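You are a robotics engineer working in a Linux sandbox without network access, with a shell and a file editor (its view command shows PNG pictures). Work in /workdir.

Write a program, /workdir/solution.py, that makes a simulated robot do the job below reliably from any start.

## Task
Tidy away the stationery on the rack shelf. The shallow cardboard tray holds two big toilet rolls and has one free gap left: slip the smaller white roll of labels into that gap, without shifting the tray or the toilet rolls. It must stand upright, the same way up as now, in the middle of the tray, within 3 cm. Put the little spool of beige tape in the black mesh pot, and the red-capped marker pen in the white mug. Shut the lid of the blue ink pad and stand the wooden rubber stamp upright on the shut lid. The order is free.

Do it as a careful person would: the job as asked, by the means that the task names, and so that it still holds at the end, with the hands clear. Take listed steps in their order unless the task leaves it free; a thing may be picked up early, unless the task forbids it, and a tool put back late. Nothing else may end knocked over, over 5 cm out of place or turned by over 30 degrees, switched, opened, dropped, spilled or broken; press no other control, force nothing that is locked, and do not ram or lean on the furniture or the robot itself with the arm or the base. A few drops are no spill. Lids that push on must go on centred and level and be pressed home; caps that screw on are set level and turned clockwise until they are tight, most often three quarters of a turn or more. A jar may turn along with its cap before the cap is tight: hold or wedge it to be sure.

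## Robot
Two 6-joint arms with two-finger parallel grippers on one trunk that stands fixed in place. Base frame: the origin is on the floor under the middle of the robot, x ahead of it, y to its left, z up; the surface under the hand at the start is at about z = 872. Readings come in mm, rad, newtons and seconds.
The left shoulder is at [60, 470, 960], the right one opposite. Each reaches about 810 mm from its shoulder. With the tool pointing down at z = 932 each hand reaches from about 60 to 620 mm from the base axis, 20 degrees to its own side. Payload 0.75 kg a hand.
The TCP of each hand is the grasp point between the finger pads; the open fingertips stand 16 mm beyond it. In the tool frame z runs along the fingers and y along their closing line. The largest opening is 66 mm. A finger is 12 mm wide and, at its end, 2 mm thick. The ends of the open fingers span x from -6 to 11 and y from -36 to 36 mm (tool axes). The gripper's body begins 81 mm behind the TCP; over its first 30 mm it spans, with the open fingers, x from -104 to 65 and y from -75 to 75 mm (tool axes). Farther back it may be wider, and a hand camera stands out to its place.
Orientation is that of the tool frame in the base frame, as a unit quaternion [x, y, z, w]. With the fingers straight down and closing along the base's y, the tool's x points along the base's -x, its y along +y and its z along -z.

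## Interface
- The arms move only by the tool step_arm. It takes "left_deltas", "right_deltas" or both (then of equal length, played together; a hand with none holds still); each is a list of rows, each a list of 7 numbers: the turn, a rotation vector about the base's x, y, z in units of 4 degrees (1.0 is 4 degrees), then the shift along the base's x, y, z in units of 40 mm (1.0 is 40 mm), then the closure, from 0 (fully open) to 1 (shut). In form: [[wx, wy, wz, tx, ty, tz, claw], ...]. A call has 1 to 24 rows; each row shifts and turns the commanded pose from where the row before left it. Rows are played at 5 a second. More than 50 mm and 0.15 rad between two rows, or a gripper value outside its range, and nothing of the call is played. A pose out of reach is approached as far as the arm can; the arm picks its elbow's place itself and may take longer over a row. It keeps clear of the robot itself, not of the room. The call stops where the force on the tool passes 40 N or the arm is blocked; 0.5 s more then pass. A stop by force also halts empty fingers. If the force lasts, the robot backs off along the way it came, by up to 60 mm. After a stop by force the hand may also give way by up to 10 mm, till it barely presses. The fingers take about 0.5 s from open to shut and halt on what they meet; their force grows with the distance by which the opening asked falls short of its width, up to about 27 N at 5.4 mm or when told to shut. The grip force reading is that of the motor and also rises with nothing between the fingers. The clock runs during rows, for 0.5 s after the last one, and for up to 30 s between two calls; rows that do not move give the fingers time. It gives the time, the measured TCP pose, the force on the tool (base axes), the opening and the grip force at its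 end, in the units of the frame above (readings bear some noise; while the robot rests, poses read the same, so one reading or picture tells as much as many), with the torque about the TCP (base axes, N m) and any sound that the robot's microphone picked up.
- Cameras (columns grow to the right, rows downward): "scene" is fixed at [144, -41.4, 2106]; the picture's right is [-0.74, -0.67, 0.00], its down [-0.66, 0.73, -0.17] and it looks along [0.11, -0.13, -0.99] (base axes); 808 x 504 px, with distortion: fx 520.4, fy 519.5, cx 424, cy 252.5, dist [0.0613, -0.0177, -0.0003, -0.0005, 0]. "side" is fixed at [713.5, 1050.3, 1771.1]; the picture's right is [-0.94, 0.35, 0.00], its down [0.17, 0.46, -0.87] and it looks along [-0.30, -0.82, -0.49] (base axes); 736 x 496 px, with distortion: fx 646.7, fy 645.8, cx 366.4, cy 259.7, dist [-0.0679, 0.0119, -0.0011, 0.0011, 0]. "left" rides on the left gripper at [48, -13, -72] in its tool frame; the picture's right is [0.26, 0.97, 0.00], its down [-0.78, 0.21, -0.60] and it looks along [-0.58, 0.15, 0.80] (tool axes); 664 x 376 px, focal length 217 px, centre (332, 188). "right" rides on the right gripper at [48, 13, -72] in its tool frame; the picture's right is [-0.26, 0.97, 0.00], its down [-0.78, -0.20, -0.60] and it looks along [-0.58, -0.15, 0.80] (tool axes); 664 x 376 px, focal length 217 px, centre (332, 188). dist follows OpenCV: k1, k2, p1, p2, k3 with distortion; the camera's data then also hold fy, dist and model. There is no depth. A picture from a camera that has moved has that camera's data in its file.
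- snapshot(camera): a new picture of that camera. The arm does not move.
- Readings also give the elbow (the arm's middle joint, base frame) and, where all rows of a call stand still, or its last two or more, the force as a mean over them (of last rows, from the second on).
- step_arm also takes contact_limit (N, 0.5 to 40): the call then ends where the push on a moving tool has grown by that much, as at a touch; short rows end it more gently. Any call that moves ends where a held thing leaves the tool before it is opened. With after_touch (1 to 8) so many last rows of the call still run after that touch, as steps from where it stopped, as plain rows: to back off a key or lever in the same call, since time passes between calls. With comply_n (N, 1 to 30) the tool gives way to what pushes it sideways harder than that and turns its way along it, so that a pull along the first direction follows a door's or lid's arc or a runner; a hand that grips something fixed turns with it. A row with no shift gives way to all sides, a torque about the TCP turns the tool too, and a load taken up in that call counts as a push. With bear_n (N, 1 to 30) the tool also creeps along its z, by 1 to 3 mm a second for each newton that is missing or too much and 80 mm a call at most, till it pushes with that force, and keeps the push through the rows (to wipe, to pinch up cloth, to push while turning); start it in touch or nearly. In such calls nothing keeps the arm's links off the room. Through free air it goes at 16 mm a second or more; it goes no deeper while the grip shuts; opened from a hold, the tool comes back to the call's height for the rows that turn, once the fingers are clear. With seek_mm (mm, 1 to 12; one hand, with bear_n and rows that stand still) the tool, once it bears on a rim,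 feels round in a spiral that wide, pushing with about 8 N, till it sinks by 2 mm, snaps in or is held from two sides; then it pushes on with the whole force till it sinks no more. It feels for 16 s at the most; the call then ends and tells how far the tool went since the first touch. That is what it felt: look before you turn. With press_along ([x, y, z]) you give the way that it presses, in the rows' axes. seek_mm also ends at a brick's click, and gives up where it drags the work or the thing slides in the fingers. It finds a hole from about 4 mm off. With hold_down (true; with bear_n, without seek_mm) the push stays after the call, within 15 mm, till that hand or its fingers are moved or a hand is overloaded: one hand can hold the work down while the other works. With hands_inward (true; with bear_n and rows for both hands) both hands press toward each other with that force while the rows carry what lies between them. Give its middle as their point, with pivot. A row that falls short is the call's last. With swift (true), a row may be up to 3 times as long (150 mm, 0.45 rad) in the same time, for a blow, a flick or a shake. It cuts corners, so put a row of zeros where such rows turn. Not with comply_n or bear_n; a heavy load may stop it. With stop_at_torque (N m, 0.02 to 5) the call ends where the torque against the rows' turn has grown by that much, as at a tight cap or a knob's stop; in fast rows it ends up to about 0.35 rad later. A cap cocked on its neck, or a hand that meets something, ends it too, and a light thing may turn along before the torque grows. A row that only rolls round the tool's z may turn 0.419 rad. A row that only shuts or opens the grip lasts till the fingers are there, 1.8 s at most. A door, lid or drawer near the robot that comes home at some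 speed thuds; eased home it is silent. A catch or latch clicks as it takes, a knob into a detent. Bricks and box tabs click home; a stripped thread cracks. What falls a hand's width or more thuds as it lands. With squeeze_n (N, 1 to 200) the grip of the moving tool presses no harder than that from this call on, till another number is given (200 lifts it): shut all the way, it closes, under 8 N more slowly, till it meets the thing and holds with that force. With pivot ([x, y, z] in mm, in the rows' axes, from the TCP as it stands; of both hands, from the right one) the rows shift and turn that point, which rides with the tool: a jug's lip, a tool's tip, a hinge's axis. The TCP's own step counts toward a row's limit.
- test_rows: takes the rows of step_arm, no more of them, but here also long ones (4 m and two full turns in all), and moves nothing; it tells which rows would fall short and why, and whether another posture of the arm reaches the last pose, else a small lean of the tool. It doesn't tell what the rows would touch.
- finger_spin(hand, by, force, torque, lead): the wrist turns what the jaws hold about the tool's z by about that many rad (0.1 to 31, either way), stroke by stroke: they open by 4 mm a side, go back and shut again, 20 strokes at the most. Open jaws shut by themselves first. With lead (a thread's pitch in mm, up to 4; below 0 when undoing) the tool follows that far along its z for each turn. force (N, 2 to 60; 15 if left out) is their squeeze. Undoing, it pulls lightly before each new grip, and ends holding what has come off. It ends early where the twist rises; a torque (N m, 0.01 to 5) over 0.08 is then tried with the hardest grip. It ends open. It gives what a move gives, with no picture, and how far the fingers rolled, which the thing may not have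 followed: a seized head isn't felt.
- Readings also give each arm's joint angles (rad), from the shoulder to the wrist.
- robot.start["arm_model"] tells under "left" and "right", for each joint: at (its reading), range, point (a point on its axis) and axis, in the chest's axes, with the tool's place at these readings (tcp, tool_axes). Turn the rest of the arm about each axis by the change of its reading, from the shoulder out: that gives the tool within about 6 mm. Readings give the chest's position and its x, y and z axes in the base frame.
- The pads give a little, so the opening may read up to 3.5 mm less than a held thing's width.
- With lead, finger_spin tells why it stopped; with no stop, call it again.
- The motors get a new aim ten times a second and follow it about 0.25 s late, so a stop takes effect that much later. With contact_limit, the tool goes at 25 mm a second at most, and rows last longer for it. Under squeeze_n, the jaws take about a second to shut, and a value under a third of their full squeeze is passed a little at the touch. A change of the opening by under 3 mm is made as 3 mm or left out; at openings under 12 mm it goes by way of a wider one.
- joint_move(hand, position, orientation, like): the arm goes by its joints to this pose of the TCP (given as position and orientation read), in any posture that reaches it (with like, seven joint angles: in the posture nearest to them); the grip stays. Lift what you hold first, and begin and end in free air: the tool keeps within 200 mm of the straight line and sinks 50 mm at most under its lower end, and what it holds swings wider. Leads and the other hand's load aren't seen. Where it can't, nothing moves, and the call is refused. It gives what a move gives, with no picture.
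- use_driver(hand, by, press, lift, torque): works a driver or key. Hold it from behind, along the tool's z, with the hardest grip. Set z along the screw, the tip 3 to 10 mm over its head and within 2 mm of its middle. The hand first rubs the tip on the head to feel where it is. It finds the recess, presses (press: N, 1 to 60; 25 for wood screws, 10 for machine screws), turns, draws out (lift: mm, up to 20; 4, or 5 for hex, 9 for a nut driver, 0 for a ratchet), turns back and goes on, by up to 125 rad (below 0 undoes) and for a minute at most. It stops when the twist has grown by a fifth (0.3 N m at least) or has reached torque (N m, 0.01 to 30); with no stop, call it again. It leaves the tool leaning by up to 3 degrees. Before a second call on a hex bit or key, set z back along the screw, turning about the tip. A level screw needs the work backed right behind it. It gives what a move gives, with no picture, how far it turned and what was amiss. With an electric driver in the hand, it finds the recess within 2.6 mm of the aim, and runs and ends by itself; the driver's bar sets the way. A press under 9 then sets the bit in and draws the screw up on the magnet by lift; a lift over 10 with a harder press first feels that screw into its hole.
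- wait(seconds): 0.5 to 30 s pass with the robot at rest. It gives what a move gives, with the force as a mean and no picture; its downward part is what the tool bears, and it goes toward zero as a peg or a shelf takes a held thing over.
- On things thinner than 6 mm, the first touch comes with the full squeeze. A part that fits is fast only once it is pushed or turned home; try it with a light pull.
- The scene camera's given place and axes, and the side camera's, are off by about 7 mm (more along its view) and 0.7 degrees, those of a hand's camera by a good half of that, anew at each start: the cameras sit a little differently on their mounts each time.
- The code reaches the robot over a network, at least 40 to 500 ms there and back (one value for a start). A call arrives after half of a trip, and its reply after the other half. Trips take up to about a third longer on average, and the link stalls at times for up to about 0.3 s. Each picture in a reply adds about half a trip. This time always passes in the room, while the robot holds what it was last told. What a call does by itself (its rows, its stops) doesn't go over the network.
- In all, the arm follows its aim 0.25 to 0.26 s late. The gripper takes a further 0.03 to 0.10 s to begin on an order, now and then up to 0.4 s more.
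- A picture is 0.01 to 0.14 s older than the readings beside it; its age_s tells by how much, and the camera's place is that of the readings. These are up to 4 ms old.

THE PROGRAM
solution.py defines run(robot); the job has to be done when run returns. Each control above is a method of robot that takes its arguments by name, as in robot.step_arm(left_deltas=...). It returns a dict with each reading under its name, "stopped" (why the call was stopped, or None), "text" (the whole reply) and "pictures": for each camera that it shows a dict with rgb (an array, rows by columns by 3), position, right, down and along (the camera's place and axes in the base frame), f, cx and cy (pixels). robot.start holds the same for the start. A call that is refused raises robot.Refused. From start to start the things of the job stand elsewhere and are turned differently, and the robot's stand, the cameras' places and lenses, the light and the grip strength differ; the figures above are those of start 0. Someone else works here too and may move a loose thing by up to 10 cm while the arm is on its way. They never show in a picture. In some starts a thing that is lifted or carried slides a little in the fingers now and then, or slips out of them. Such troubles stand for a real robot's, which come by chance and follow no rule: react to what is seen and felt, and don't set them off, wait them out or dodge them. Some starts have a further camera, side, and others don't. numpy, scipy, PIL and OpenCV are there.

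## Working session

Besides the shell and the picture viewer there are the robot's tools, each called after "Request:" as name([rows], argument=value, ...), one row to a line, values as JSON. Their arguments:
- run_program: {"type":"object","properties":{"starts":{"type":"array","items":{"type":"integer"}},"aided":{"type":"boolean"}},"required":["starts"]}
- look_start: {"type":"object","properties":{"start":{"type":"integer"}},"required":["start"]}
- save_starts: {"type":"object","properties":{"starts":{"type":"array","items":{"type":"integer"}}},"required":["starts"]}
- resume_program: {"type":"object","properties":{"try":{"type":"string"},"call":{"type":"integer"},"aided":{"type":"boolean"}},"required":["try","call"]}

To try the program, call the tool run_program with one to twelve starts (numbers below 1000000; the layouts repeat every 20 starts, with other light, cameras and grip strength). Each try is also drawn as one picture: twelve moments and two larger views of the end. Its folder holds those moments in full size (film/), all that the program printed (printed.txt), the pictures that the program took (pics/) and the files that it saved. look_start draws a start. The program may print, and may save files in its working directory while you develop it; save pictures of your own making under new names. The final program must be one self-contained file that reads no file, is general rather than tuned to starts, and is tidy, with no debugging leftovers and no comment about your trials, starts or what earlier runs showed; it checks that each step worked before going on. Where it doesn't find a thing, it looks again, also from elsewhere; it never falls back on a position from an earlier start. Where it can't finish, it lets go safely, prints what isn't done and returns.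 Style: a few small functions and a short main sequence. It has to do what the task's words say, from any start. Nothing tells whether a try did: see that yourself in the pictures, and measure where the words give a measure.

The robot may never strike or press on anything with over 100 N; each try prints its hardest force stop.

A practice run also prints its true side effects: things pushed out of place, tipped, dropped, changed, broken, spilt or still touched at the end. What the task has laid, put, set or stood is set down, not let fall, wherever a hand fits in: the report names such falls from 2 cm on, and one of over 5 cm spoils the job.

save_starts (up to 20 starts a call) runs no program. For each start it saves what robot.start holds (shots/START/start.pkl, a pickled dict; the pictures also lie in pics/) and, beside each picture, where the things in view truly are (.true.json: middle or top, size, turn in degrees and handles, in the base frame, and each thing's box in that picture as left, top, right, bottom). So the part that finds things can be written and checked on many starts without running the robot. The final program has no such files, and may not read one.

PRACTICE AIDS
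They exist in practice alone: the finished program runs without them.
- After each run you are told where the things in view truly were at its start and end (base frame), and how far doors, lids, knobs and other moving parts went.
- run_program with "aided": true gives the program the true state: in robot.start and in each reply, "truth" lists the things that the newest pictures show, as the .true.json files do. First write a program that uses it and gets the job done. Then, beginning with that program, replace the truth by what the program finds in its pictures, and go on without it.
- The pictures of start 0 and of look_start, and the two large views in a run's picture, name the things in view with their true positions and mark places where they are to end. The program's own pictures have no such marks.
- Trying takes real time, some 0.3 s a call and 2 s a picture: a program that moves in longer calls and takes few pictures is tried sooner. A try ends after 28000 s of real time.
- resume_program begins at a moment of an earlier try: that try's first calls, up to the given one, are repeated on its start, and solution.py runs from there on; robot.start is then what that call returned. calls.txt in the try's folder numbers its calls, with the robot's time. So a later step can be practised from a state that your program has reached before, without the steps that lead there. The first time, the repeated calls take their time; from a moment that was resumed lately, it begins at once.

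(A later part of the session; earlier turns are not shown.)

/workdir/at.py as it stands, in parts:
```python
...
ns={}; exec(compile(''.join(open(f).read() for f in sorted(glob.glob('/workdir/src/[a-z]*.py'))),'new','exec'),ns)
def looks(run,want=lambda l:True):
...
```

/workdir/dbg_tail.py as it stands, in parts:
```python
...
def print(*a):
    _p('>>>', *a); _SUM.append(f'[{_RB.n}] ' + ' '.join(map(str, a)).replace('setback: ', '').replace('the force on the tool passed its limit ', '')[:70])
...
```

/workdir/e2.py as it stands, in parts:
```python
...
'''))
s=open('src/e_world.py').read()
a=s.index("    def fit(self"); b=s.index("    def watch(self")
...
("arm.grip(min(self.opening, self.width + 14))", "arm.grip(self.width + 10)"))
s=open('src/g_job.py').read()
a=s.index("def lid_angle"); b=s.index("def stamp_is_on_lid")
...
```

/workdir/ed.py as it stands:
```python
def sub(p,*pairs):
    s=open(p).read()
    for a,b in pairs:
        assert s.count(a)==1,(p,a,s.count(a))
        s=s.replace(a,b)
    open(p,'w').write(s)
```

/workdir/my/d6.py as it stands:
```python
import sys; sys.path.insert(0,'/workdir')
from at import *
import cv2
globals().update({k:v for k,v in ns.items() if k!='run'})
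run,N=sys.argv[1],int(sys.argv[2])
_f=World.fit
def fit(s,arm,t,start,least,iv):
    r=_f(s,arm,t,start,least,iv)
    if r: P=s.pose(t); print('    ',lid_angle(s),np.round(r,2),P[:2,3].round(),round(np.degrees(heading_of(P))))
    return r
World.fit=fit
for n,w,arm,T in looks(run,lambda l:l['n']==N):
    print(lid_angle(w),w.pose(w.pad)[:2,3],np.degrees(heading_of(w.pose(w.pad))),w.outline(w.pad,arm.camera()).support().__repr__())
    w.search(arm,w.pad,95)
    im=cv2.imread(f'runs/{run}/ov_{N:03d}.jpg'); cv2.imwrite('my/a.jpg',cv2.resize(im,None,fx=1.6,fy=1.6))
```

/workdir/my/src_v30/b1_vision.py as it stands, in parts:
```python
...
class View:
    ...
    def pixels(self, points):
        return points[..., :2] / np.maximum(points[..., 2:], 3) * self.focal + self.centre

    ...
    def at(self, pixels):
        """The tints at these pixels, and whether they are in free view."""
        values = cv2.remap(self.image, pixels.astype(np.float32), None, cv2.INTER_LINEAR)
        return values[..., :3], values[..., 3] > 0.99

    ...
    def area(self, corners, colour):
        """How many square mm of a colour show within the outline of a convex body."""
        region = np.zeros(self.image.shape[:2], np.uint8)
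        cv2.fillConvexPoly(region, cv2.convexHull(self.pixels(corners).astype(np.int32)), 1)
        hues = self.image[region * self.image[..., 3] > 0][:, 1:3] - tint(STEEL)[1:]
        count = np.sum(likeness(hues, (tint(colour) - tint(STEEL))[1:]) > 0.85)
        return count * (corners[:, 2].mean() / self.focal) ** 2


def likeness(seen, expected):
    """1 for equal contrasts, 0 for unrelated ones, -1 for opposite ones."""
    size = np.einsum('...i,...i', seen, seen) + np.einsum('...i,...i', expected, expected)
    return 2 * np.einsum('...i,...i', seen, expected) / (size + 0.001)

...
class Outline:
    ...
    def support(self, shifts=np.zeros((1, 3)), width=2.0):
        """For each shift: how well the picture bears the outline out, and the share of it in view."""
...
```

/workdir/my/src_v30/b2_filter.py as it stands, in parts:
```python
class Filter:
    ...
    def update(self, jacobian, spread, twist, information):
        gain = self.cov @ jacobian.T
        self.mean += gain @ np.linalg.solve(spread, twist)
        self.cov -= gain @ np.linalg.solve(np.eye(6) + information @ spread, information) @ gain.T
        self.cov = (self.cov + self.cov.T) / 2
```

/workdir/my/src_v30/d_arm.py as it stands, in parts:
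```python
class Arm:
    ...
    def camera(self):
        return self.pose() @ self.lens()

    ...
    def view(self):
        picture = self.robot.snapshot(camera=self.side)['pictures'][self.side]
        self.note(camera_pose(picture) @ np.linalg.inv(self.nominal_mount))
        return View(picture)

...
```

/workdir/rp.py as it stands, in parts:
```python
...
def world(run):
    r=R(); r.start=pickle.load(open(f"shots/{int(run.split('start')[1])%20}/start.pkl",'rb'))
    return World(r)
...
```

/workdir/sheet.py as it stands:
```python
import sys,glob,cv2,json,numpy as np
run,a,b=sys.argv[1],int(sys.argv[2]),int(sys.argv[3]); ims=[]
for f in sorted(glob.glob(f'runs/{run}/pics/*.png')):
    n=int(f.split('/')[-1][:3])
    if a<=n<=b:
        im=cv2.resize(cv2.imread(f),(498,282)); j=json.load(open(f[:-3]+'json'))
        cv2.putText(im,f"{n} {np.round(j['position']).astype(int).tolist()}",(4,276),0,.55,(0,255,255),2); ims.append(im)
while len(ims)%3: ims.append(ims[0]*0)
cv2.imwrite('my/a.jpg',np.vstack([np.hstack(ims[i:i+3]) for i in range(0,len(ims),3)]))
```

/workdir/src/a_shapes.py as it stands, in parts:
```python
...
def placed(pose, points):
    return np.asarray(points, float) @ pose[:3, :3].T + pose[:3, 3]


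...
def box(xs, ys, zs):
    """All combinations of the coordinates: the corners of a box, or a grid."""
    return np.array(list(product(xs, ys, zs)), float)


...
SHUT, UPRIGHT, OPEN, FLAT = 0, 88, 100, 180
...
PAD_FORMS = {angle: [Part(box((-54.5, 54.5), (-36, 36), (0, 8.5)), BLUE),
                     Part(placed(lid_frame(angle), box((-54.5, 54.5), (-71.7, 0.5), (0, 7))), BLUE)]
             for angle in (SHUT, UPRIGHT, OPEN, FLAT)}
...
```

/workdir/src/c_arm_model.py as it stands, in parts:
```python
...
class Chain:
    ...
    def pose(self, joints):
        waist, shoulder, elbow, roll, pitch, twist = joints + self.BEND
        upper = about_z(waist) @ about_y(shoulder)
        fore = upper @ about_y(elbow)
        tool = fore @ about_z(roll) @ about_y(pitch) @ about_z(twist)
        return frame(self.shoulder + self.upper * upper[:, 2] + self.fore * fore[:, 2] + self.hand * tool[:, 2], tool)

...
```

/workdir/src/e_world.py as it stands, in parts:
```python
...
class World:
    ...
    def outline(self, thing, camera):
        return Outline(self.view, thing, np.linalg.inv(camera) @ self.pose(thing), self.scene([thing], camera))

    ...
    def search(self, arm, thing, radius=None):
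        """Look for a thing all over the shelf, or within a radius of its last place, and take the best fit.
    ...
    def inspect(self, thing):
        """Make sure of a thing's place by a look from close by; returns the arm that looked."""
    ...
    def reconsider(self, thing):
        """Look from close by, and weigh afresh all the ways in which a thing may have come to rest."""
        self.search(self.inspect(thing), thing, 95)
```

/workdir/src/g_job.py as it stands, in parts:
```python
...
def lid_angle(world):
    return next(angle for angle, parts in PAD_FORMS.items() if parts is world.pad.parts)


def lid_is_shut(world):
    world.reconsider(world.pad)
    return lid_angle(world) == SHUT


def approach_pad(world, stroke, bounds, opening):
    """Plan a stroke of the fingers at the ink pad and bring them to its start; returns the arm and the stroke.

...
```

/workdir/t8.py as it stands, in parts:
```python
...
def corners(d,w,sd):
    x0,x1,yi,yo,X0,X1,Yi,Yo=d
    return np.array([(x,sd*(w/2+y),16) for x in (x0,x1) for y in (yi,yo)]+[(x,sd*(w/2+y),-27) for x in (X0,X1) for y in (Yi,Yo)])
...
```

View /workdir/my/a.jpg

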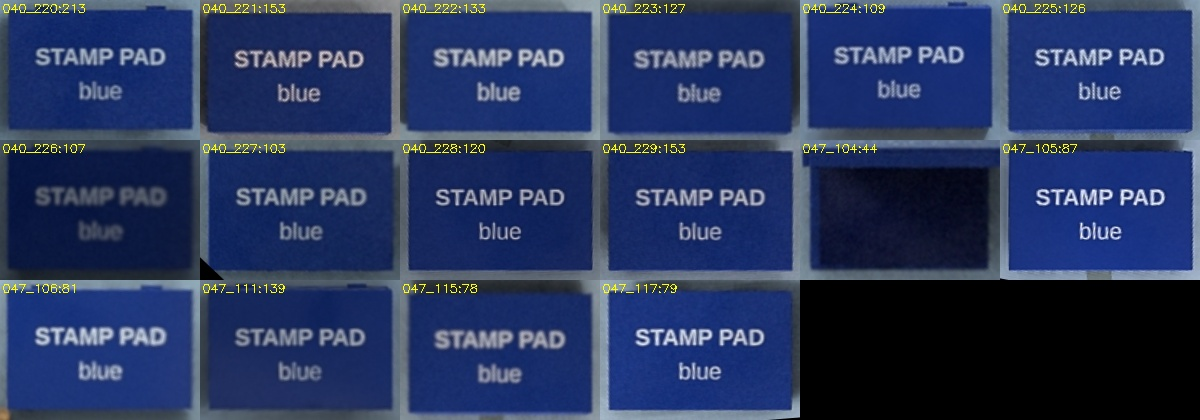

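```bash
cd /workdir && export OMP_NUM_THREADS=1 && cat > my/d8.py <<'EOF'
import sys; sys.path.insert(0,'/workdir')
from at import *
import cv2,glob,os
globals().update({k:v for k,v in ns.items() if k!='run'})
for run in sorted(os.path.basename(p) for pat in sys.argv[1:] for p in glob.glob('/workdir/runs/'+pat)):
    out={}
    for n,w,arm,T in looks(run):
        if w.pad.missing: continue
        cam=np.linalg.inv(arm.camera())@w.pose(w.pad)
        if np.linalg.norm(cam[:3,3])>330: continue
        s,sh=w.outline(w.pad,arm.camera()).support()
        if sh[0]<0.6: continue
        tints,free=(v[0] for v in w.view.at(w.view.pixels(placed(cam,box(range(-40,41,2),range(-20,21,2),[16])))[None]))
        if free.mean()<0.3: continue
        b=tints[free][:,0]
        eye=np.linalg.inv(cam)[:3,3]
        out.setdefault(lid_angle(w),[]).append((round(float(np.percentile(b,95)-np.median(b)),3),n,int(eye[1]-36)))
    print(run,{k:(len(v),sorted(v)[:2],sorted(v)[len(v)//2][0],sorted(v)[-1]) for k,v in out.items()})
EOF
python my/d8.py '040_*' '047_*' 2>&1 | tail -20
```

```text
040_start220 {100: (4, [(0.034, 106, 0), (0.034, 196, 52)], 0.039, (0.058, 102, 17)), 180: (6, [(0.033, 123, 60), (0.034, 144, 72)], 0.036, (0.038, 174, 58)), 0: (14, [(0.117, 254, -6), (0.118, 310, -4)], 0.186, (0.328, 215, -6))}
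040_start221 {100: (2, [(0.042, 142, -11), (0.043, 138, -56)], 0.043, (0.043, 138, -56)), 0: (10, [(0.127, 244, -54), (0.13, 194, -53)], 0.172, (0.329, 155, -95))}
040_start222 {100: (1, [(0.042, 118, -45)], 0.042, (0.042, 118, -45)), 0: (12, [(0.11, 175, -44), (0.11, 229, -44)], 0.308, (0.332, 135, -84))}
040_start223 {100: (1, [(0.046, 112, -67)], 0.046, (0.046, 112, -67)), 0: (10, [(0.108, 221, -67), (0.111, 169, -67)], 0.115, (0.322, 150, -62))}
040_start224 {100: (4, [(0.045, 94, 45), (0.111, 102, 61)], 0.246, (0.279, 98, 65)), 0: (12, [(0.114, 203, 31), (0.116, 151, 32)], 0.26, (0.325, 111, 25))}
040_start225 {100: (4, [(0.037, 115, 15), (0.04, 107, -98)], 0.041, (0.043, 113, 14)), 0: (10, [(0.148, 224, -72), (0.149, 172, -74)], 0.16, (0.33, 128, -64))}
040_start226 {100: (3, [(0.046, 92, 15), (0.058, 96, 3)], 0.058, (0.06, 98, 3)), 0: (16, [(0.107, 208, -9), (0.11, 152, -9)], 0.236, (0.294, 110, -14))}
040_start227 {100: (2, [(0.038, 91, 97), (0.049, 87, -41)], 0.049, (0.049, 87, -41)), 0: (12, [(0.112, 147, -78), (0.114, 197, -78)], 0.282, (0.319, 103, -79))}
040_start228 {100: (4, [(0.039, 15, -65), (0.041, 104, -66)], 0.057, (0.058, 111, -4)), 0: (10, [(0.1, 219, -70), (0.101, 163, -70)], 0.113, (0.325, 121, -68))}
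040_start229 {100: (3, [(0.046, 93, -113), (0.057, 104, 107)], 0.057, (0.102, 100, 106)), 180: (1, [(0.048, 114, -5)], 0.048, (0.048, 114, -5)), 88: (4, [(0.043, 141, 5), (0.049, 136, -106)], 0.049, (0.059, 145, 7)), 0: (14, [(0.118, 253, -73), (0.121, 199, -48)], 0.252, (0.336, 157, -74))}
047_start104 {100: (4, [(0.043, 24, 19), (0.053, 15, -21)], 0.054, (0.054, 17, -22)), 180: (1, [(0.039, 28, 150)], 0.039, (0.039, 28, 150)), 88: (1, [(0.07, 42, 32)], 0.07, (0.07, 42, 32)), 0: (7, [(0.081, 44, 27), (0.102, 84, -58)], 0.14, (0.318, 100, 33))}
047_start105 {100: (5, [(0.042, 32, -64), (0.045, 17, -64)], 0.046, (0.057, 26, 13)), 180: (1, [(0.046, 37, 131)], 0.046, (0.046, 37, 131)), 88: (5, [(0.043, 59, 8), (0.043, 62, 6)], 0.048, (0.052, 72, -58)), 0: (2, [(0.321, 89, -67), (0.324, 87, -70)], 0.324, (0.324, 87, -70))}
047_start106 {100: (6, [(0.046, 55, 17), (0.047, 23, 36)], 0.048, (0.109, 9, 23)), 88: (2, [(0.071, 44, -82), (0.105, 65, 0)], 0.105, (0.105, 65, 0)), 0: (2, [(0.325, 81, 2), (0.325, 83, -4)], 0.325, (0.325, 83, -4))}
047_start111 {100: (9, [(0.028, 105, 40), (0.031, 107, 36)], 0.035, (0.1, 109, 36)), 180: (2, [(0.037, 82, -102), (0.039, 37, 62)], 0.039, (0.039, 37, 62)), 88: (6, [(0.084, 53, -28), (0.129, 70, 37)], 0.161, (0.37, 121, 37)), 0: (3, [(0.035, 61, 43), (0.279, 139, 40)], 0.279, (0.28, 141, 39))}
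047_start115 {100: (2, [(0.044, 24, -93), (0.045, 9, -63)], 0.045, (0.045, 9, -63)), 88: (5, [(0.043, 49, 7), (0.046, 51, 6)], 0.046, (0.05, 45, -58)), 0: (2, [(0.326, 80, -96), (0.327, 78, -95)], 0.327, (0.327, 78, -95))}
047_start117 {100: (5, [(0.052, 9, -82), (0.06, 13, 14)], 0.06, (0.071, 18, 16)), 180: (1, [(0.049, 44, -64)], 0.049, (0.049, 44, -64)), 88: (1, [(0.046, 62, -69)], 0.046, (0.046, 62, -69)), 0: (3, [(0.327, 97, -102), (0.336, 79, -65)], 0.336, (0.345, 81, -65))}
```

```bash
cd /workdir && export OMP_NUM_THREADS=1 && sed -i 's/b=tints\[free\]\[:,0\]/b=tints[free]@(1,0.3,0)/; s/np.percentile(b,95)-np.median(b)/np.ptp(np.percentile(b,(15,95)))/' my/d8.py && python my/d8.py '040_*' '047_*' '046_*' 2>&1 | tail -30
```

```text
040_start220 {100: (4, [(0.086, 106, 0), (0.092, 196, 52)], 0.092, (0.096, 102, 17)), 180: (6, [(0.096, 123, 60), (0.099, 144, 72)], 0.103, (0.105, 118, 95)), 0: (14, [(0.524, 236, 23), (0.567, 216, -5)], 0.621, (0.648, 256, -5))}
040_start221 {100: (2, [(0.128, 138, -56), (0.129, 142, -11)], 0.129, (0.129, 142, -11)), 0: (10, [(0.511, 177, 33), (0.546, 155, -95)], 0.672, (0.675, 242, -53))}
040_start222 {100: (1, [(0.121, 118, -45)], 0.121, (0.121, 118, -45)), 0: (12, [(0.524, 141, 159), (0.534, 139, 162)], 0.643, (0.676, 175, -44))}
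040_start223 {100: (1, [(0.137, 112, -67)], 0.137, (0.137, 112, -67)), 0: (10, [(0.542, 128, -102), (0.542, 150, -62)], 0.651, (0.657, 219, -68))}
040_start224 {100: (4, [(0.094, 94, 45), (0.184, 100, 61)], 0.216, (0.231, 102, 61)), 0: (12, [(0.443, 117, -73), (0.444, 115, -72)], 0.641, (0.655, 151, 32))}
040_start225 {100: (4, [(0.108, 107, -98), (0.109, 115, 15)], 0.117, (0.123, 117, 14)), 0: (10, [(0.497, 151, -98), (0.512, 126, -98)], 0.666, (0.671, 222, -68))}
040_start226 {100: (3, [(0.049, 92, 15), (0.055, 98, 3)], 0.055, (0.062, 96, 3)), 0: (16, [(0.374, 127, -139), (0.438, 121, -138)], 0.506, (0.596, 142, -80))}
040_start227 {100: (2, [(0.132, 87, -41), (0.157, 91, 97)], 0.157, (0.157, 91, 97)), 0: (12, [(0.468, 112, -202), (0.47, 110, -202)], 0.612, (0.626, 203, -78))}
040_start228 {100: (4, [(0.116, 15, -65), (0.122, 104, -66)], 0.143, (0.147, 109, -4)), 0: (10, [(0.466, 145, -36), (0.54, 120, -69)], 0.658, (0.671, 217, -68))}
040_start229 {100: (3, [(0.128, 100, 106), (0.136, 93, -113)], 0.136, (0.148, 104, 107)), 180: (1, [(0.134, 114, -5)], 0.134, (0.134, 114, -5)), 88: (4, [(0.127, 136, -106), (0.131, 141, 5)], 0.136, (0.144, 145, 7)), 0: (14, [(0.522, 179, -101), (0.553, 186, 11)], 0.614, (0.665, 255, -76))}
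046_start104 {100: (11, [(0.095, 11, 44), (0.1, 16, -23)], 0.135, (0.147, 131, -66)), 180: (4, [(0.113, 151, 58), (0.12, 110, 46)], 0.124, (0.125, 96, 144)), 88: (4, [(0.116, 149, 35), (0.121, 51, 36)], 0.124, (0.145, 73, -71))}
046_start105 {100: (8, [(0.129, 118, 19), (0.132, 116, 22)], 0.141, (0.151, 23, 13)), 88: (7, [(0.134, 62, 9), (0.137, 91, -103)], 0.151, (0.194, 74, -80)), 0: (2, [(0.538, 128, -68), (0.539, 130, -67)], 0.539, (0.539, 130, -67))}
046_start107 {100: (8, [(0.14, 24, -39), (0.154, 17, 22)], 0.175, (0.192, 71, 0)), 180: (1, [(0.142, 44, -51)], 0.142, (0.142, 44, -51)), 88: (1, [(0.164, 63, -82)], 0.164, (0.164, 63, -82)), 0: (2, [(0.582, 78, -89), (0.587, 80, -88)], 0.587, (0.587, 80, -88))}
046_start109 {100: (10, [(0.132, 24, 37), (0.133, 22, 36)], 0.144, (0.163, 85, 11)), 180: (1, [(0.126, 38, 140)], 0.126, (0.126, 38, 140)), 88: (2, [(0.136, 75, -107), (0.166, 54, -106)], 0.166, (0.166, 54, -106)), 0: (2, [(0.542, 95, -105), (0.555, 93, -107)], 0.555, (0.555, 93, -107))}
046_start111 {100: (8, [(0.091, 38, 32), (0.093, 31, 31)], 0.101, (0.135, 126, 80)), 180: (2, [(0.103, 67, -11), (0.108, 84, 14)], 0.108, (0.108, 84, 14)), 88: (2, [(0.088, 122, 44), (0.119, 103, -54)], 0.119, (0.119, 103, -54)), 0: (2, [(0.488, 139, 39), (0.497, 138, 39)], 0.497, (0.497, 138, 39))}
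046_start112 {100: (2, [(0.144, 11, -33), (0.149, 28, -35)], 0.149, (0.149, 28, -35)), 180: (1, [(0.14, 45, 12)], 0.14, (0.14, 45, 12)), 88: (1, [(0.146, 63, -33)], 0.146, (0.146, 63, -33)), 0: (2, [(0.521, 78, -102), (0.532, 80, -105)], 0.532, (0.532, 80, -105))}
046_start116 {100: (5, [(0.119, 15, -113), (0.121, 29, -64)], 0.128, (0.138, 24, 9)), 180: (1, [(0.127, 51, -70)], 0.127, (0.127, 51, -70)), 88: (1, [(0.125, 70, -105)], 0.125, (0.125, 70, -105)), 0: (2, [(0.551, 86, -103), (0.553, 85, -104)], 0.553, (0.553, 85, -104))}
046_start117 {100: (5, [(0.138, 25, -46), (0.139, 9, -82)], 0.147, (0.167, 19, 17)), 180: (1, [(0.143, 47, -63)], 0.143, (0.143, 47, -63)), 88: (3, [(0.134, 69, 45), (0.142, 65, -69)], 0.142, (0.293, 71, 49)), 0: (3, [(0.556, 99, -102), (0.59, 80, -64)], 0.59, (0.594, 82, -64))}
047_start104 {100: (4, [(0.093, 15, -21), (0.097, 11, 44)], 0.101, (0.124, 24, 19)), 180: (1, [(0.113, 28, 150)], 0.113, (0.113, 28, 150)), 88: (1, [(0.174, 42, 32)], 0.174, (0.174, 42, 32)), 0: (7, [(0.112, 84, -58), (0.133, 68, -56)], 0.403, (0.554, 116, -54))}
047_start105 {100: (5, [(0.134, 17, -64), (0.14, 32, -64)], 0.143, (0.153, 26, 13)), 180: (1, [(0.133, 37, 131)], 0.133, (0.133, 37, 131)), 88: (5, [(0.137, 62, 6), (0.142, 72, -58)], 0.145, (0.148, 59, 8)), 0: (2, [(0.536, 89, -67), (0.544, 87, -70)], 0.544, (0.544, 87, -70))}
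047_start106 {100: (6, [(0.077, 13, 0), (0.097, 9, 23)], 0.137, (0.141, 49, 22)), 88: (2, [(0.085, 65, 0), (0.161, 44, -82)], 0.161, (0.161, 44, -82)), 0: (2, [(0.544, 83, -4), (0.548, 81, 2)], 0.548, (0.548, 81, 2))}
047_start111 {100: (9, [(0.091, 21, -15), (0.094, 105, 40)], 0.098, (0.147, 109, 36)), 180: (2, [(0.101, 82, -102), (0.103, 37, 62)], 0.103, (0.103, 37, 62)), 88: (6, [(0.131, 70, 37), (0.135, 72, 76)], 0.171, (0.486, 121, 37)), 0: (3, [(0.093, 61, 43), (0.493, 139, 40)], 0.493, (0.495, 141, 39))}
047_start115 {100: (2, [(0.135, 24, -93), (0.141, 9, -63)], 0.141, (0.141, 9, -63)), 88: (5, [(0.136, 49, 7), (0.136, 63, -57)], 0.14, (0.155, 45, -58)), 0: (2, [(0.566, 80, -96), (0.567, 78, -95)], 0.567, (0.567, 78, -95))}
047_start117 {100: (5, [(0.138, 9, -82), (0.139, 24, -46)], 0.146, (0.171, 18, 16)), 180: (1, [(0.141, 44, -64)], 0.141, (0.141, 44, -64)), 88: (1, [(0.144, 62, -69)], 0.144, (0.144, 62, -69)), 0: (3, [(0.557, 97, -102), (0.582, 79, -65)], 0.582, (0.591, 81, -65))}
```

```bash
cd /workdir && export OMP_NUM_THREADS=1 && python my/d6.py 047_start104 68 2>&1 | tail -20; cp my/a.jpg my/b.jpg;  python my/d6.py 047_start104 84 2>&1 | tail -20; python -c "
import cv2,numpy as np
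cv2.imwrite('my/a.jpg',cv2.resize(np.hstack([cv2.imread('my/b.jpg'),cv2.imread('my/a.jpg')]),None,fx=.65,fy=.65))"; cat runs/047_start104/printed.txt | tail -20
```

```text
0 [419.25  57.92] -19.373974942366573 (array([0.74]), array([1.]))
     0 [0.93 1.  ] [419.  58.] -19
     0 [0.93 1.  ] [419.  58.] -19
     0 [0.93 1.  ] [419.  58.] -19
     0 [0.93 1.  ] [419.  58.] -19
0 [418.66  77.26] -13.721969630410094 (array([0.85]), array([1.]))
     0 [1.08 1.  ] [419.  78.] -14
     0 [1.07 1.  ] [419.  78.] -14
     0 [1.07 1.  ] [419.  78.] -14
     0 [1.07 1.  ] [419.  78.] -14
[24] 180 180 428 74 50; [42] 0 93 425 72 -23; [63] the ink pad is not to be seen; [135] False | real 482
```

View /workdir/my/a.jpg

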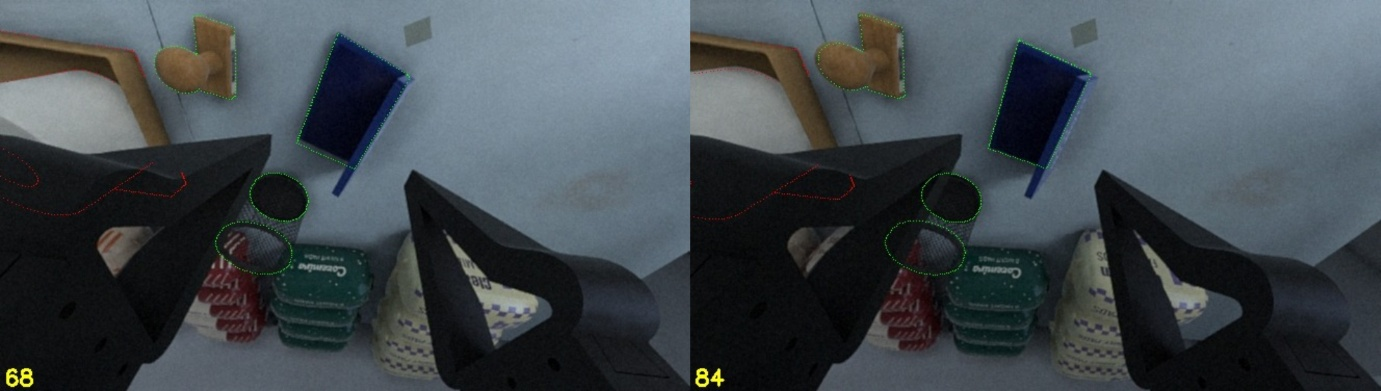

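```bash
cd /workdir && export OMP_NUM_THREADS=1 && python - <<'EOF'
from ed import sub
sub('src/b1_vision.py',('''        return count * (corners[:, 2].mean() / self.focal) ** 2
''','''        return count * (corners[:, 2].mean() / self.focal) ** 2

    def is_plain(self, points):
        """Whether these points are in view and nearly of one colour."""
        tints, free = self.at(self.pixels(points)[None])
        return free.mean() > 0.5 and np.ptp(np.percentile(tints[free] @ (1, 0.3, 0), (15, 95))) < 0.27
'''))
sub('src/e_world.py',('''        self.search(self.inspect(thing), thing, 95)''','''        arm = self.inspect(thing)
        self.search(arm, thing, 95)
        return arm'''))
sub('src/g_job.py',('''def lid_is_shut(world):
    world.reconsider(world.pad)
''','''def lid_is_shut(world):
    """A standing lid that is seen edge-on leaves the outline of a shut one, but none of its lettering."""
    camera = world.reconsider(world.pad).camera()
    top = placed(np.linalg.inv(camera) @ world.pose(world.pad), box(range(-40, 41, 2), range(-20, 21, 2), [16]))
    if lid_angle(world) == SHUT and world.view.is_plain(top):
        world.pad.parts = PAD_FORMS[UPRIGHT]
'''))
EOF
cat my/mode_flat.py; cat dbg_tail.py | head -80; ./build.sh dbg; cat src/d_arm.py
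```

```text
def mode(rb):
    w = World(rb)
    succeeds(w.sweep, w.things); lid_is_shut(w); _FOCUS[:] = [w.pad]
    def stroke(values):
        tips = [placed(w.pose(w.pad) @ lid_frame(a), (0, -58, -2)) for a in np.linspace(78, 135, 11)]
        return [pinch(tip + 5 * np.sin(values[1]) * UP, *values, depth=16) for tip in tips], 20 * values[1]
    arm, poses = approach_pad(w, stroke, [(-np.pi, np.pi), (0, 0.7), (-np.pi, np.pi)], 0)
    arm.follow(poses); arm.withdraw()
    def done(w):
        r = lid_is_shut(w); T = {t['name']: t for t in rb.truth}
        print(lid_angle(w), round(T['ink pad lid']['now']), *np.round(T['ink pad']['centre'][:2]).astype(int), round(T['ink pad']['yaw'])); return r
    achieve(w, done, shut_lid)
    print(achieve(w, *STEPS[3][1:]))


# ======================= development only =======================
import pickle as _pk, time as _tm, builtins as _bi
np.set_printoptions(precision=1, suppress=True, linewidth=220)
_LOG, _FOCUS, _SUM, _LOOKS = [], [], [], []
_F = open('dbg.txt', 'w')
def _p(*a): _bi.print(*a, file=_F, flush=True)
def print(*a):
    _p('>>>', *a); _SUM.append(f'[{_RB.n}] ' + ' '.join(map(str, a)).replace('setback: ', '').replace('the force on the tool passed its limit ', '')[:70])
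_NAMES = {'label roll': 'label roll', 'tape spool': 'tape roll on its spool', 'mesh pot': 'pen pot', 'mug': 'mug', 'marker pen': 'marker pen', 'stamp': 'rubber stamp', 'ink pad': 'ink pad', 'toilet roll': 'toilet roll'}
class _Rob:
    def __init__(s, r): s.r = r; s.start = r.start; s.Refused = r.Refused; s.n = 0; s.truth = None; s.t = 0
    def step_arm(s, **k):
        s.n += 1; r = s.r.step_arm(**k); s.t = r['time']; s.last = r
        _LOG.append(('step', k, r))
        extra = [l for l in r['text'].split('\n') if not l.startswith(('time', 'left_', 'right_', 'chest', 'left joints', 'right joints', 'truth', 'stops so far'))]
        if extra: _p(f'   [{s.n}] t={s.t}', ' | '.join(extra)[:260])
        return r
    def snapshot(s, camera):
        s.n += 1; r = s.r.snapshot(camera=camera); s.truth = r.get('truth'); s.pic = r['pictures'][camera]
        _LOG.append(('snap', camera, r)); return r
def _overlay(w, arm, shown):
    im = np.ascontiguousarray(arm.robot.pic['rgb'][:, :, ::-1]); v = w.view
    for t, p in w.scene((), arm.camera()):
        o = Outline(v, t, p, w.scene([t], arm.camera()))
        if len(o.points):
            for u in v.pixels(o.points):
                if abs(u).max() < 3000: cv2.circle(im, tuple(np.round(u).astype(int)), 0, (0, 255, 0) if t in shown else (0, 0, 255), -1)
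    cv2.putText(im, str(arm.robot.n), (4, 370), 0, .7, (0, 255, 255), 2)
    cv2.imwrite(f'ov_{arm.robot.n:03d}.jpg', im, [cv2.IMWRITE_JPEG_QUALITY, 92])
_look = World.look
def look(w, arm):
    t0 = _tm.time(); shown, absent = _look(w, arm); rb = arm.robot; out = []
    for t in shown + absent:
        sup, sh = w.outline(t, arm.camera()).support()
        out.append(f"{'' if t in shown else '!'}{t.name[:4]} {sup[0]:.2f}/{sh[0]:.1f}".replace('0.', '.') + (f'@{lid_angle(w)}' if t is w.pad else ''))
    _p(f'[{rb.n}] {arm.side[0]}{arm.calibrations} {arm.pose()[:3,3].round()} w{arm.opening:.0f} {_tm.time()-t0:.0f}s:', ' '.join(out))
    out = []
    for t in _FOCUS if rb.truth else ():
        c = [x for x in rb.truth if x['name'] == _NAMES[t.name]]
        if c and t.base is not None:
            P = w.pose(t); mid = placed(P, {'marker pen': (43.8, 0, 9), 'stamp': (0, 0, 39), 'tape spool': (0, 0, 21), 'label roll': (0, 0, 26), 'mesh pot': (0, 0, 49), 'mug': (0, 0, 47), 'ink pad': (0, 0, 7), 'toilet roll': (0, 0, 53)}[t.name])
            c = min(c, key=lambda x: np.linalg.norm(x['centre'] - mid)); ce = np.array(c['centre'])
            if t.name == 'mug': ce = ce - about_z(c['yaw'] * DEG)[:, 0] * 19
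            out.append(f"{t.name[:4]} {ce.round()} tilt {c.get('tilt')}/{np.degrees(np.arccos(min(P[2,2],1))):.0f} err {mid-ce}")
    if out: _p('        T', ' | '.join(out))
    _LOOKS.append(dict(n=rb.n,side=arm.side,joints=[a.joints.copy() for a in w.arms],opening=arm.opening,load=arm.load and w.things.index(arm.load),mean=w.belief.mean.copy(),cov=w.belief.cov.copy(),
      things=[(t.base,t.holder and t.holder.side,t.missing,t.stowed,t.handled,[r[0] is t.parts for r in t.rests].index(True)) for t in w.things]))
    _overlay(w, arm, shown); return shown, absent
World.look = look
_choose = Errand.choose
def choose(s):
    _FOCUS[:] = [s.thing, s.target]; t0 = _tm.time(); arm, g, v = _choose(s); P = s.world.pose(s.thing) @ g
    _p(f'== {s.thing.name}: {arm.side} tool z {(P[:3,2]*100).round()} q {np.degrees(arm.solve(P)).round()} ({_tm.time()-t0:.0f}s)'); return arm, g, v
Errand.choose = choose
_min = minimise
def minimise(c, b, *a):
    f, x = _min(c, b, *a); _p(f'      plan {f:.1f}', x.round(2).tolist()); return f, x
_grip = Arm.grip
def grip(s, o, **k):
    _grip(s, o, **k); _p(f"   [{s.robot.n}] grip {o} -> {s.opening}")
Arm.grip = grip
_settle = Arm.settle
def settle(s, g, *a):
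    n = s.robot.n; _settle(s, g, *a); _p(f"   [{s.robot.n}] settle x{s.robot.n-n} err {between(s.chain.within_reach(g), s.pose())[:3]} F{np.round(s.robot.last[s.side+'_wrist_force'])}")
Arm.settle = settle
_area = View.area
def area(s, c, col):
    a = _area(s, c, col); _p(f'      area {a:.0f}'); return a
View.area = area
_run = run
def _mode(rb):
    import os
    if not os.path.exists('/workdir/my/mode.py'): return _run(rb)
    exec(open('/workdir/my/mode.py').read(), globals()); mode(rb)
def run(robot):
    global _RB
    _RB = _Rob(robot); t0 = _tm.time()
    try: _mode(_RB)
1504 solution.py


class Arm:
    """An arm that is asked for true poses: it allows for its joints' offsets and dead bands."""

    OFFSETS = np.array([1.5, 1.5, 2, 4, 4, 4]) * DEG
    DRIFT = np.array([2, 2, 2, 0.35 * DEG, 0.35 * DEG, 0.35 * DEG])
    MOUNT = np.array([4, 4, 4, 0.3 * DEG, 0.3 * DEG, 0.3 * DEG])
    WIDE, ALOFT = 66.0, SHELF + 125

    def __init__(self, robot, side, belief):
        self.robot, self.side, self.belief = robot, side, belief
        model, chest = robot.start['arm_model'][side], np.array(robot.start['chest position'])
        self.chain = Chain(model, chest)
        tool = frame(chest + model['tcp'], Rotation.from_matrix(np.transpose(model['tool_axes'])).as_matrix())
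        self.nominal_mount = np.linalg.inv(tool) @ camera_pose(robot.start['pictures'][side])
        self.home = frame(self.chain.shoulder + (230, 0, 190), tool_axes(0))
        self.joints, self.opening = self.chain.joints(tool), robot.start[side + '_grip_width']
        self.wind_up, self.closure, self.calibrations, self.load = np.zeros(6), 0.0, 0, None
        self.offsets = belief.add(self.offset_spread())
        self.drift, self.mount = belief.add(np.diag(self.DRIFT ** 2)), belief.add(np.diag(self.MOUNT ** 2))
        hulls = finger_hulls(self.opening)
        self.fingers = Thing('fingers', [Part(c, INK, lined=i < 2) for i, c in enumerate(hulls[:4])], 1.1)
        self.fingers.base, self.fingers.slot, self.fingers.holder = np.eye(4), belief.add(np.zeros((6, 6))), self

    def offset_spread(self):
        """The joints may be off by degrees, but in such a way that the TCP stays within millimetres."""
        working = np.array([0, 0.4, 1.2, 0, 1.5, 0])
        levers = np.array([between(self.chain.pose(working), self.chain.pose(working + step))[:3] / 1e-3
                           for step in 1e-3 * np.eye(6)])
        return np.linalg.inv(np.diag(self.OFFSETS ** -2) + levers @ levers.T / 4 ** 2)

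    def pose(self, joints=None):
        joints = self.joints if joints is None else joints
        return moved(self.chain.pose(joints + self.belief.mean[self.offsets]), self.belief.mean[self.drift])

    def solve(self, pose):
        return self.chain.joints(moved(pose, -self.belief.mean[self.drift])) - self.belief.mean[self.offsets]

    def lens(self):
        """The camera's pose in the tool frame."""
        return moved(self.nominal_mount, self.belief.mean[self.mount])

    def camera(self):
        return self.pose() @ self.lens()

    def grasp(self):
        """The tool's pose in the frame of the thing that it holds."""
        return np.linalg.inv(moved(self.load.base, self.belief.mean[self.load.slot]))

    def note(self, reading):
        """Take in a new reading of the tool's pose."""
        self.belief.fade(self.drift, np.exp(-apart(self.chain.pose(self.joints), reading, 150) / 250), self.DRIFT)
        self.joints = self.chain.joints(reading)

    def view(self):
        picture = self.robot.snapshot(camera=self.side)['pictures'][self.side]
        self.note(camera_pose(picture) @ np.linalg.inv(self.nominal_mount))
        return View(picture)

    def play(self, rows, **options):
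        for first in range(0, len(rows), 24):
            try:
                reply = self.robot.step_arm(**{self.side + '_deltas': rows[first:first + 24]}, **options)
            except self.robot.Refused as refusal:
                raise Setback(refusal) from None
            axes = Rotation.from_quat(reply[self.side + '_orientation']).as_matrix()
            self.note(frame(reply[self.side + '_position'], axes))
            self.opening = reply[self.side + '_grip_width']
            if reply['stopped']:
                self.wind_up = np.zeros(6)
            if self.load and self.closure == 1 and self.opening < 2.5:
                lost, self.load = self.load, None
                lost.base, lost.holder, lost.missing = self.pose() @ lost.base, None, True
                raise Setback(f'the {lost.name} has slipped out of the fingers')
            if reply['stopped']:
                raise Setback(reply['stopped'])

    def follow(self, poses):
        """Pass through poses; each joint's command leads it by its dead band."""
        rows, aim = [], self.chain.pose(self.joints + self.wind_up)
        targets = np.array([self.solve(pose) for pose in poses])
        changes = np.diff([self.joints, *targets], axis=0)
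        if np.abs(changes).max() > 1:
            raise Setback('the way would flip the wrist')
        for joints, change in zip(targets, changes):
            low, high = self.chain.dead_band(joints)
            self.wind_up = np.clip(self.wind_up + change * (high - low) / (0.08 * DEG), low, high)
            twist = between(aim, self.chain.pose(joints + self.wind_up))
            count = int(max(np.linalg.norm(twist[:3]) / 42, np.linalg.norm(twist[3:]) / 0.14)) + 1
            rows += count * [[*(twist[3:] / (4 * DEG * count)), *(twist[:3] / (40 * count)), self.closure]]
            aim = moved(aim, twist)
        self.play(rows + [[0, 0, 0, 0, 0, 0, self.closure]])

    def grip(self, opening):
        """Set the fingers; a stop by force halts them, so they are then told again."""
        self.closure = 1 - opening / self.WIDE
        rows = 2 * [[0, 0, 0, 0, 0, 0, self.closure]]
        if not succeeds(self.play, rows):
            self.play(rows)

    def line(self, goal, pace=20):
        """Go straight, by `pace` mm a row."""
        start = self.pose()
        twist, count = between(start, goal), int(apart(start, goal, 150) / pace) + 1
        self.follow([self.chain.within_reach(moved(start, twist * (k + 1) / count)) for k in range(count)])

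    def settle(self, goal, pace=20, tolerance=1.3, limits=(10, 5, 5)):
        """Go straight, then take up what the joints' friction has left, more gently after an overshoot.

        A move that falls short by its limit has met something. A stretched arm is less exact."""
        aim = goal
        for limit in limits:
            way = unit(between(self.pose(), aim)[:3])
            self.line(aim, pace)
            miss, short = between(self.pose(), goal)[:3], between(self.pose(), aim)[:3] @ way
            exactness = np.sin(min(self.joints[2] + Chain.BEND[2], np.pi / 2))
            if np.linalg.norm(miss) * exactness < tolerance:
                break
            if short * exactness > limit:
                raise Setback('something holds the hand up')
            aim = goal if short > 0 else shifted(goal, -0.3 * miss)

    def land(self, goal):
        """Come down to a pose; the last millimetres are the most exact when they are gone separately."""
        self.settle(shifted(goal, 15 * UP), 20, 2)
        self.line(shifted(goal, 6 * UP), 6)
        self.settle(goal, 4)

    def aloft(self, pose):
        """The pose, raised till hand and load pass over everything on the shelf, even if the load swings down."""
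        points = [*finger_hulls(self.opening), box((-113, 61), (-28, 28), [-90]), box((-37, 29), (-75, 75), [-70])]
        load = placed(np.linalg.inv(self.grasp()), np.vstack(self.load.hulls())) if self.load else PADS[None]
        points, swing = np.vstack([*points, load]), np.linalg.norm((load - PADS)[:, ::2], axis=1).max()
        for _ in range(3):
            lowest = min(placed(pose, points)[:, 2].min(), placed(pose, PADS)[2] - swing + 15)
            pose = self.chain.within_reach(shifted(pose, max(self.ALOFT - lowest, 0) * UP))
        return pose

    def travel(self, goal):
        """Rise, then swing over to the place above the goal."""
        if self.aloft(self.pose())[2, 3] > self.pose()[2, 3] + 8:
            self.line(self.aloft(self.pose()))
        end = self.solve(self.aloft(goal))
        count = int(np.abs((end - self.joints) / (0.06, 0.07, 0.1, 0.12, 0.12, 0.13)).max() + 0.9)
        if count:
            self.follow([self.aloft(self.pose(joints)) for joints in np.linspace(self.joints, end, count + 1)[1:]])

    def withdraw(self):
        """Rise clear of everything and open the fingers wide."""
        self.travel(self.pose())
        if self.closure:
            self.grip(self.WIDE)

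    def back_off(self):
        """Let go of whatever the fingers may have caught, and only then withdraw."""
        if self.closure == 1:
            succeeds(self.grip, self.opening + 12)
        for _ in range(2):
            if succeeds(self.withdraw):
                break
```

Request:
run_program(starts=[104,111], aided=true)

```text
start 104: the program ran to its end; ended at 268 s after 100 calls; force stops 0; side effects: none; picture: runs/048_start104/film.png
truly, at the start (base frame, mm): label roll middle [282.0, -330.0, 898.0], turned -145.0 degrees; delivery tray top [473.0, -306.0, 876.0], turned -91.0 degrees; tape roll on its spool middle [292.0, -196.0, 893.0], turned 164.0 degrees; pen pot middle [556.0, -24.0, 921.0], turned 170.0 degrees; marker pen middle [399.0, -560.0, 881.0], turned 138.0 degrees; mug middle [560.0, -551.0, 919.0], turned -36.0 degrees; ink pad lid middle [390.0, 105.0, 916.0], turned to 100.2 degrees (shut 0.0, open 180.0); rubber stamp middle [392.0, -70.0, 911.0], turned 170.0 degrees; ink pad middle [428.0, 74.0, 879.0], turned 50.0 degrees; toilet roll middle [472.0, -396.0, 925.0], turned -91.0 degrees; toilet roll middle [474.0, -216.0, 925.0], turned -91.0 degrees; cardboard tray middle [473.0, -306.0, 887.0], turned -91.0 degrees; day pad pack middle [660.0, -290.0, 914.0], turned -87.0 degrees
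truly, at the end (base frame, mm): label roll middle [282.0, -330.0, 898.0], turned -145.0 degrees; delivery tray top [473.0, -306.0, 876.0], turned -91.0 degrees; tape roll on its spool middle [292.0, -196.0, 893.0], turned 164.0 degrees; pen pot middle [556.0, -24.0, 921.0], turned 170.0 degrees; marker pen middle [399.0, -560.0, 881.0], turned 138.0 degrees; mug middle [560.0, -551.0, 919.0], turned -36.0 degrees; ink pad lid middle [432.0, 72.0, 887.0], turned to -0.0 degrees (shut 0.0, open 180.0); rubber stamp middle [392.0, -70.0, 911.0], turned 170.0 degrees; ink pad middle [432.0, 72.0, 879.0], turned 50.0 degrees; family pad pack middle [619.0, 246.0, 924.0], turned -93.0 degrees; night pad pack middle [675.0, 49.0, 912.0], turned -87.0 degrees; toilet roll middle [472.0, -396.0, 925.0], turned -91.0 degrees; toilet roll middle [474.0, -216.0, 925.0], turned -91.0 degrees; night pad pack middle [741.0, 40.0, 912.0], turned -89.0 degrees; long pad pack middle [659.0, -146.0, 913.0], turned -92.0 degrees; family pad pack middle [701.0, 247.0, 924.0], turned -92.0 degrees
truly, parts that move: ink pad lid turns from 0 (shut) to 180 (open) degrees: 100.2 at the start, -0 to 180 on the way, -0 at the end
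[25] 180 180 428 74 50; [44] 180 180 417 62 -25; [66] 88 92 418 71 -33; [83] 88 85 429 74 50; [98] 0 0 432 72 50; [100] True | real 211

start 111: the program ran to its end; ended at 311 s after 97 calls; force stops 0; side effects: none; picture: runs/048_start111/film.png
truly, at the start (base frame, mm): label roll middle [288.0, -326.0, 898.0], turned -5.0 degrees; delivery tray top [470.0, -287.0, 876.0], turned -90.0 degrees; tape roll on its spool middle [279.0, -206.0, 893.0], turned 46.0 degrees; pen pot middle [554.0, -54.0, 921.0], turned -63.0 degrees; marker pen middle [386.0, -529.0, 881.0], turned -160.0 degrees; mug middle [630.0, -514.0, 919.0], turned 95.0 degrees; ink pad lid middle [464.0, 118.0, 916.0], turned to 100.2 degrees (shut 0.0, open 180.0); rubber stamp middle [340.0, -110.0, 911.0], turned -168.0 degrees; ink pad middle [510.0, 137.0, 879.0], turned 112.0 degrees; toilet roll middle [470.0, -197.0, 925.0], turned -90.0 degrees; toilet roll middle [470.0, -377.0, 925.0], turned -90.0 degrees; cardboard tray middle [470.0, -287.0, 887.0], turned -90.0 degrees; day pad pack middle [660.0, -288.0, 914.0], turned -87.0 degrees
truly, at the end (base frame, mm): label roll middle [288.0, -326.0, 898.0], turned -5.0 degrees; delivery tray top [470.0, -287.0, 876.0], turned -90.0 degrees; tape roll on its spool middle [279.0, -206.0, 893.0], turned 46.0 degrees; pen pot middle [554.0, -54.0, 921.0], turned -63.0 degrees; marker pen middle [386.0, -529.0, 881.0], turned -160.0 degrees; mug middle [630.0, -514.0, 919.0], turned 95.0 degrees; ink pad lid middle [481.0, 127.0, 918.0], turned to 83.5 degrees (shut 0.0, open 180.0); rubber stamp middle [340.0, -110.0, 911.0], turned -168.0 degrees; ink pad middle [517.0, 142.0, 879.0], turned 112.0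 degrees; family pad pack middle [619.0, 248.0, 924.0], turned -93.0 degrees; night pad pack middle [675.0, 51.0, 912.0], turned -87.0 degrees; family pad pack middle [701.0, 249.0, 924.0], turned -92.0 degrees; night pad pack middle [741.0, 42.0, 912.0], turned -89.0 degrees; family pad pack middle [783.0, 249.0, 925.0], turned -92.0 degrees; toilet roll middle [470.0, -377.0, 925.0], turned -90.0 degrees; night pad pack middle [807.0, 50.0, 913.0], turned -89.0 degrees
truly, parts that move: ink pad lid turns from 0 (shut) to 180 (open) degrees: 100.2 at the start, 83.5 to 180 on the way, 83.5 at the end; bench scale tare button slides from 0 (shut) to 2 (open) mm: -0 at the start, -0 to -0 on the way, -0 at the end
[28] 180 180 510 137 112; [48] 100 97 516 143 -176; [69] 88 84 517 142 112; [74] the ink pad is not to be seen; [80] 88 84 517 142 112; [86] the ink pad has moved; [92] 100 84 517 142 112; [92] no safe way to the ink pad; [94] 100 84 517 142 112; [94] no safe way to the ink pad; [95] 100 84 517 142 112; [97] the lid is not shut; [97] False | real 254
```

```bash
cd /workdir && export OMP_NUM_THREADS=1 && sed -n '/^\[69\]/,$p' runs/048_start111/dbg.txt | cut -c1-200 | head -70; python sheet.py 048_start111 69 95
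```

```text
[69] l3 [ 496.  136. 1040.] w66 1s: ink  .52/1.0@88 mesh .76/.8
        T ink  [517. 142. 879.] tilt 0/0 err [-1.3  4.1 -0. ]
>>> 88 84 517 142 112
      plan 832.4 [0.89, 0.7, -2.83]
      plan 10.2 [0.12, 0.37, 2.96]
   [72] grip 0 -> 0.0
   [73] settle x1 err [-1.3 -0.6 -0.1] F[ 4. -4.  6.]
[74] l3 [436. 117. 993.] w0 5s: toil .59/.4 mesh .69/.8 mark .70/.4 !ink  .28/.8@88
        T ink  [517. 142. 879.] tilt 0/0 err [-1.4  3.7 -0. ]
>>> setback: the ink pad is not to be seen
   [75] grip 12.0 -> 12.0
   [77] grip 66.0 -> 65.9
[80] l3 [ 499.  145. 1042.] w66 1s: ink  .50/1.0@88 mesh .72/.7
        T ink  [517. 142. 879.] tilt 0/0 err [-2.2  4.  -0.1]
>>> 88 84 517 142 112
      plan 823.6 [0.92, 0.7, -2.96]
      plan 10.1 [-0.05, 0.4, 3.08]
   [83] grip 0 -> 0.0
   [85] settle x2 err [-1.   0.9 -0.4] F[-12.  12.  -4.]
[86] l3 [438. 120. 992.] w0 5s: ink  .45/.7@100 labe .59/.7 mesh .73/.7
        T ink  [517. 142. 879.] tilt 0/0 err [21.4 12.6 -0.1]
>>> setback: the ink pad has moved
   [87] grip 12.0 -> 12.0
   [89] grip 66.0 -> 65.9
[92] l3 [ 521.  154. 1044.] w66 1s: ink  .61/1.0@100 mesh .59/.5
        T ink  [517. 142. 879.] tilt 0/0 err [16.  12.2 -0.1]
>>> 100 84 517 142 112
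      plan 1275.1 [0.82, 0.7, 2.56]
      plan 167.1 [0.06, 0.52, 1.64]
>>> setback: no safe way to the ink pad
[94] l3 [ 513.  154. 1042.] w66 1s: ink  .54/1.0@100 mesh .60/.6
        T ink  [517. 142. 879.] tilt 0/0 err [16.6 12.5  0. ]
>>> 100 84 517 142 112
      plan 1418.8 [0.82, 0.7, -3.06]
      plan 212.5 [0.36, 0.54, 1.99]
>>> setback: no safe way to the ink pad
[95] l3 [ 512.  154. 1044.] w66 4s: ink  .53/1.0@100 mesh .59/.6
        T ink  [517. 142. 879.] tilt 0/0 err [16.6 12.8  0. ]
>>> 100 84 517 142 112
[97] l3 [ 513.  153. 1042.] w66 1s: ink  .54/1.0@100 mesh .59/.6
        T ink  [517. 142. 879.] tilt 0/0 err [16.6 12.9  0. ]
>>> setback: the lid is not shut
>>> False
```

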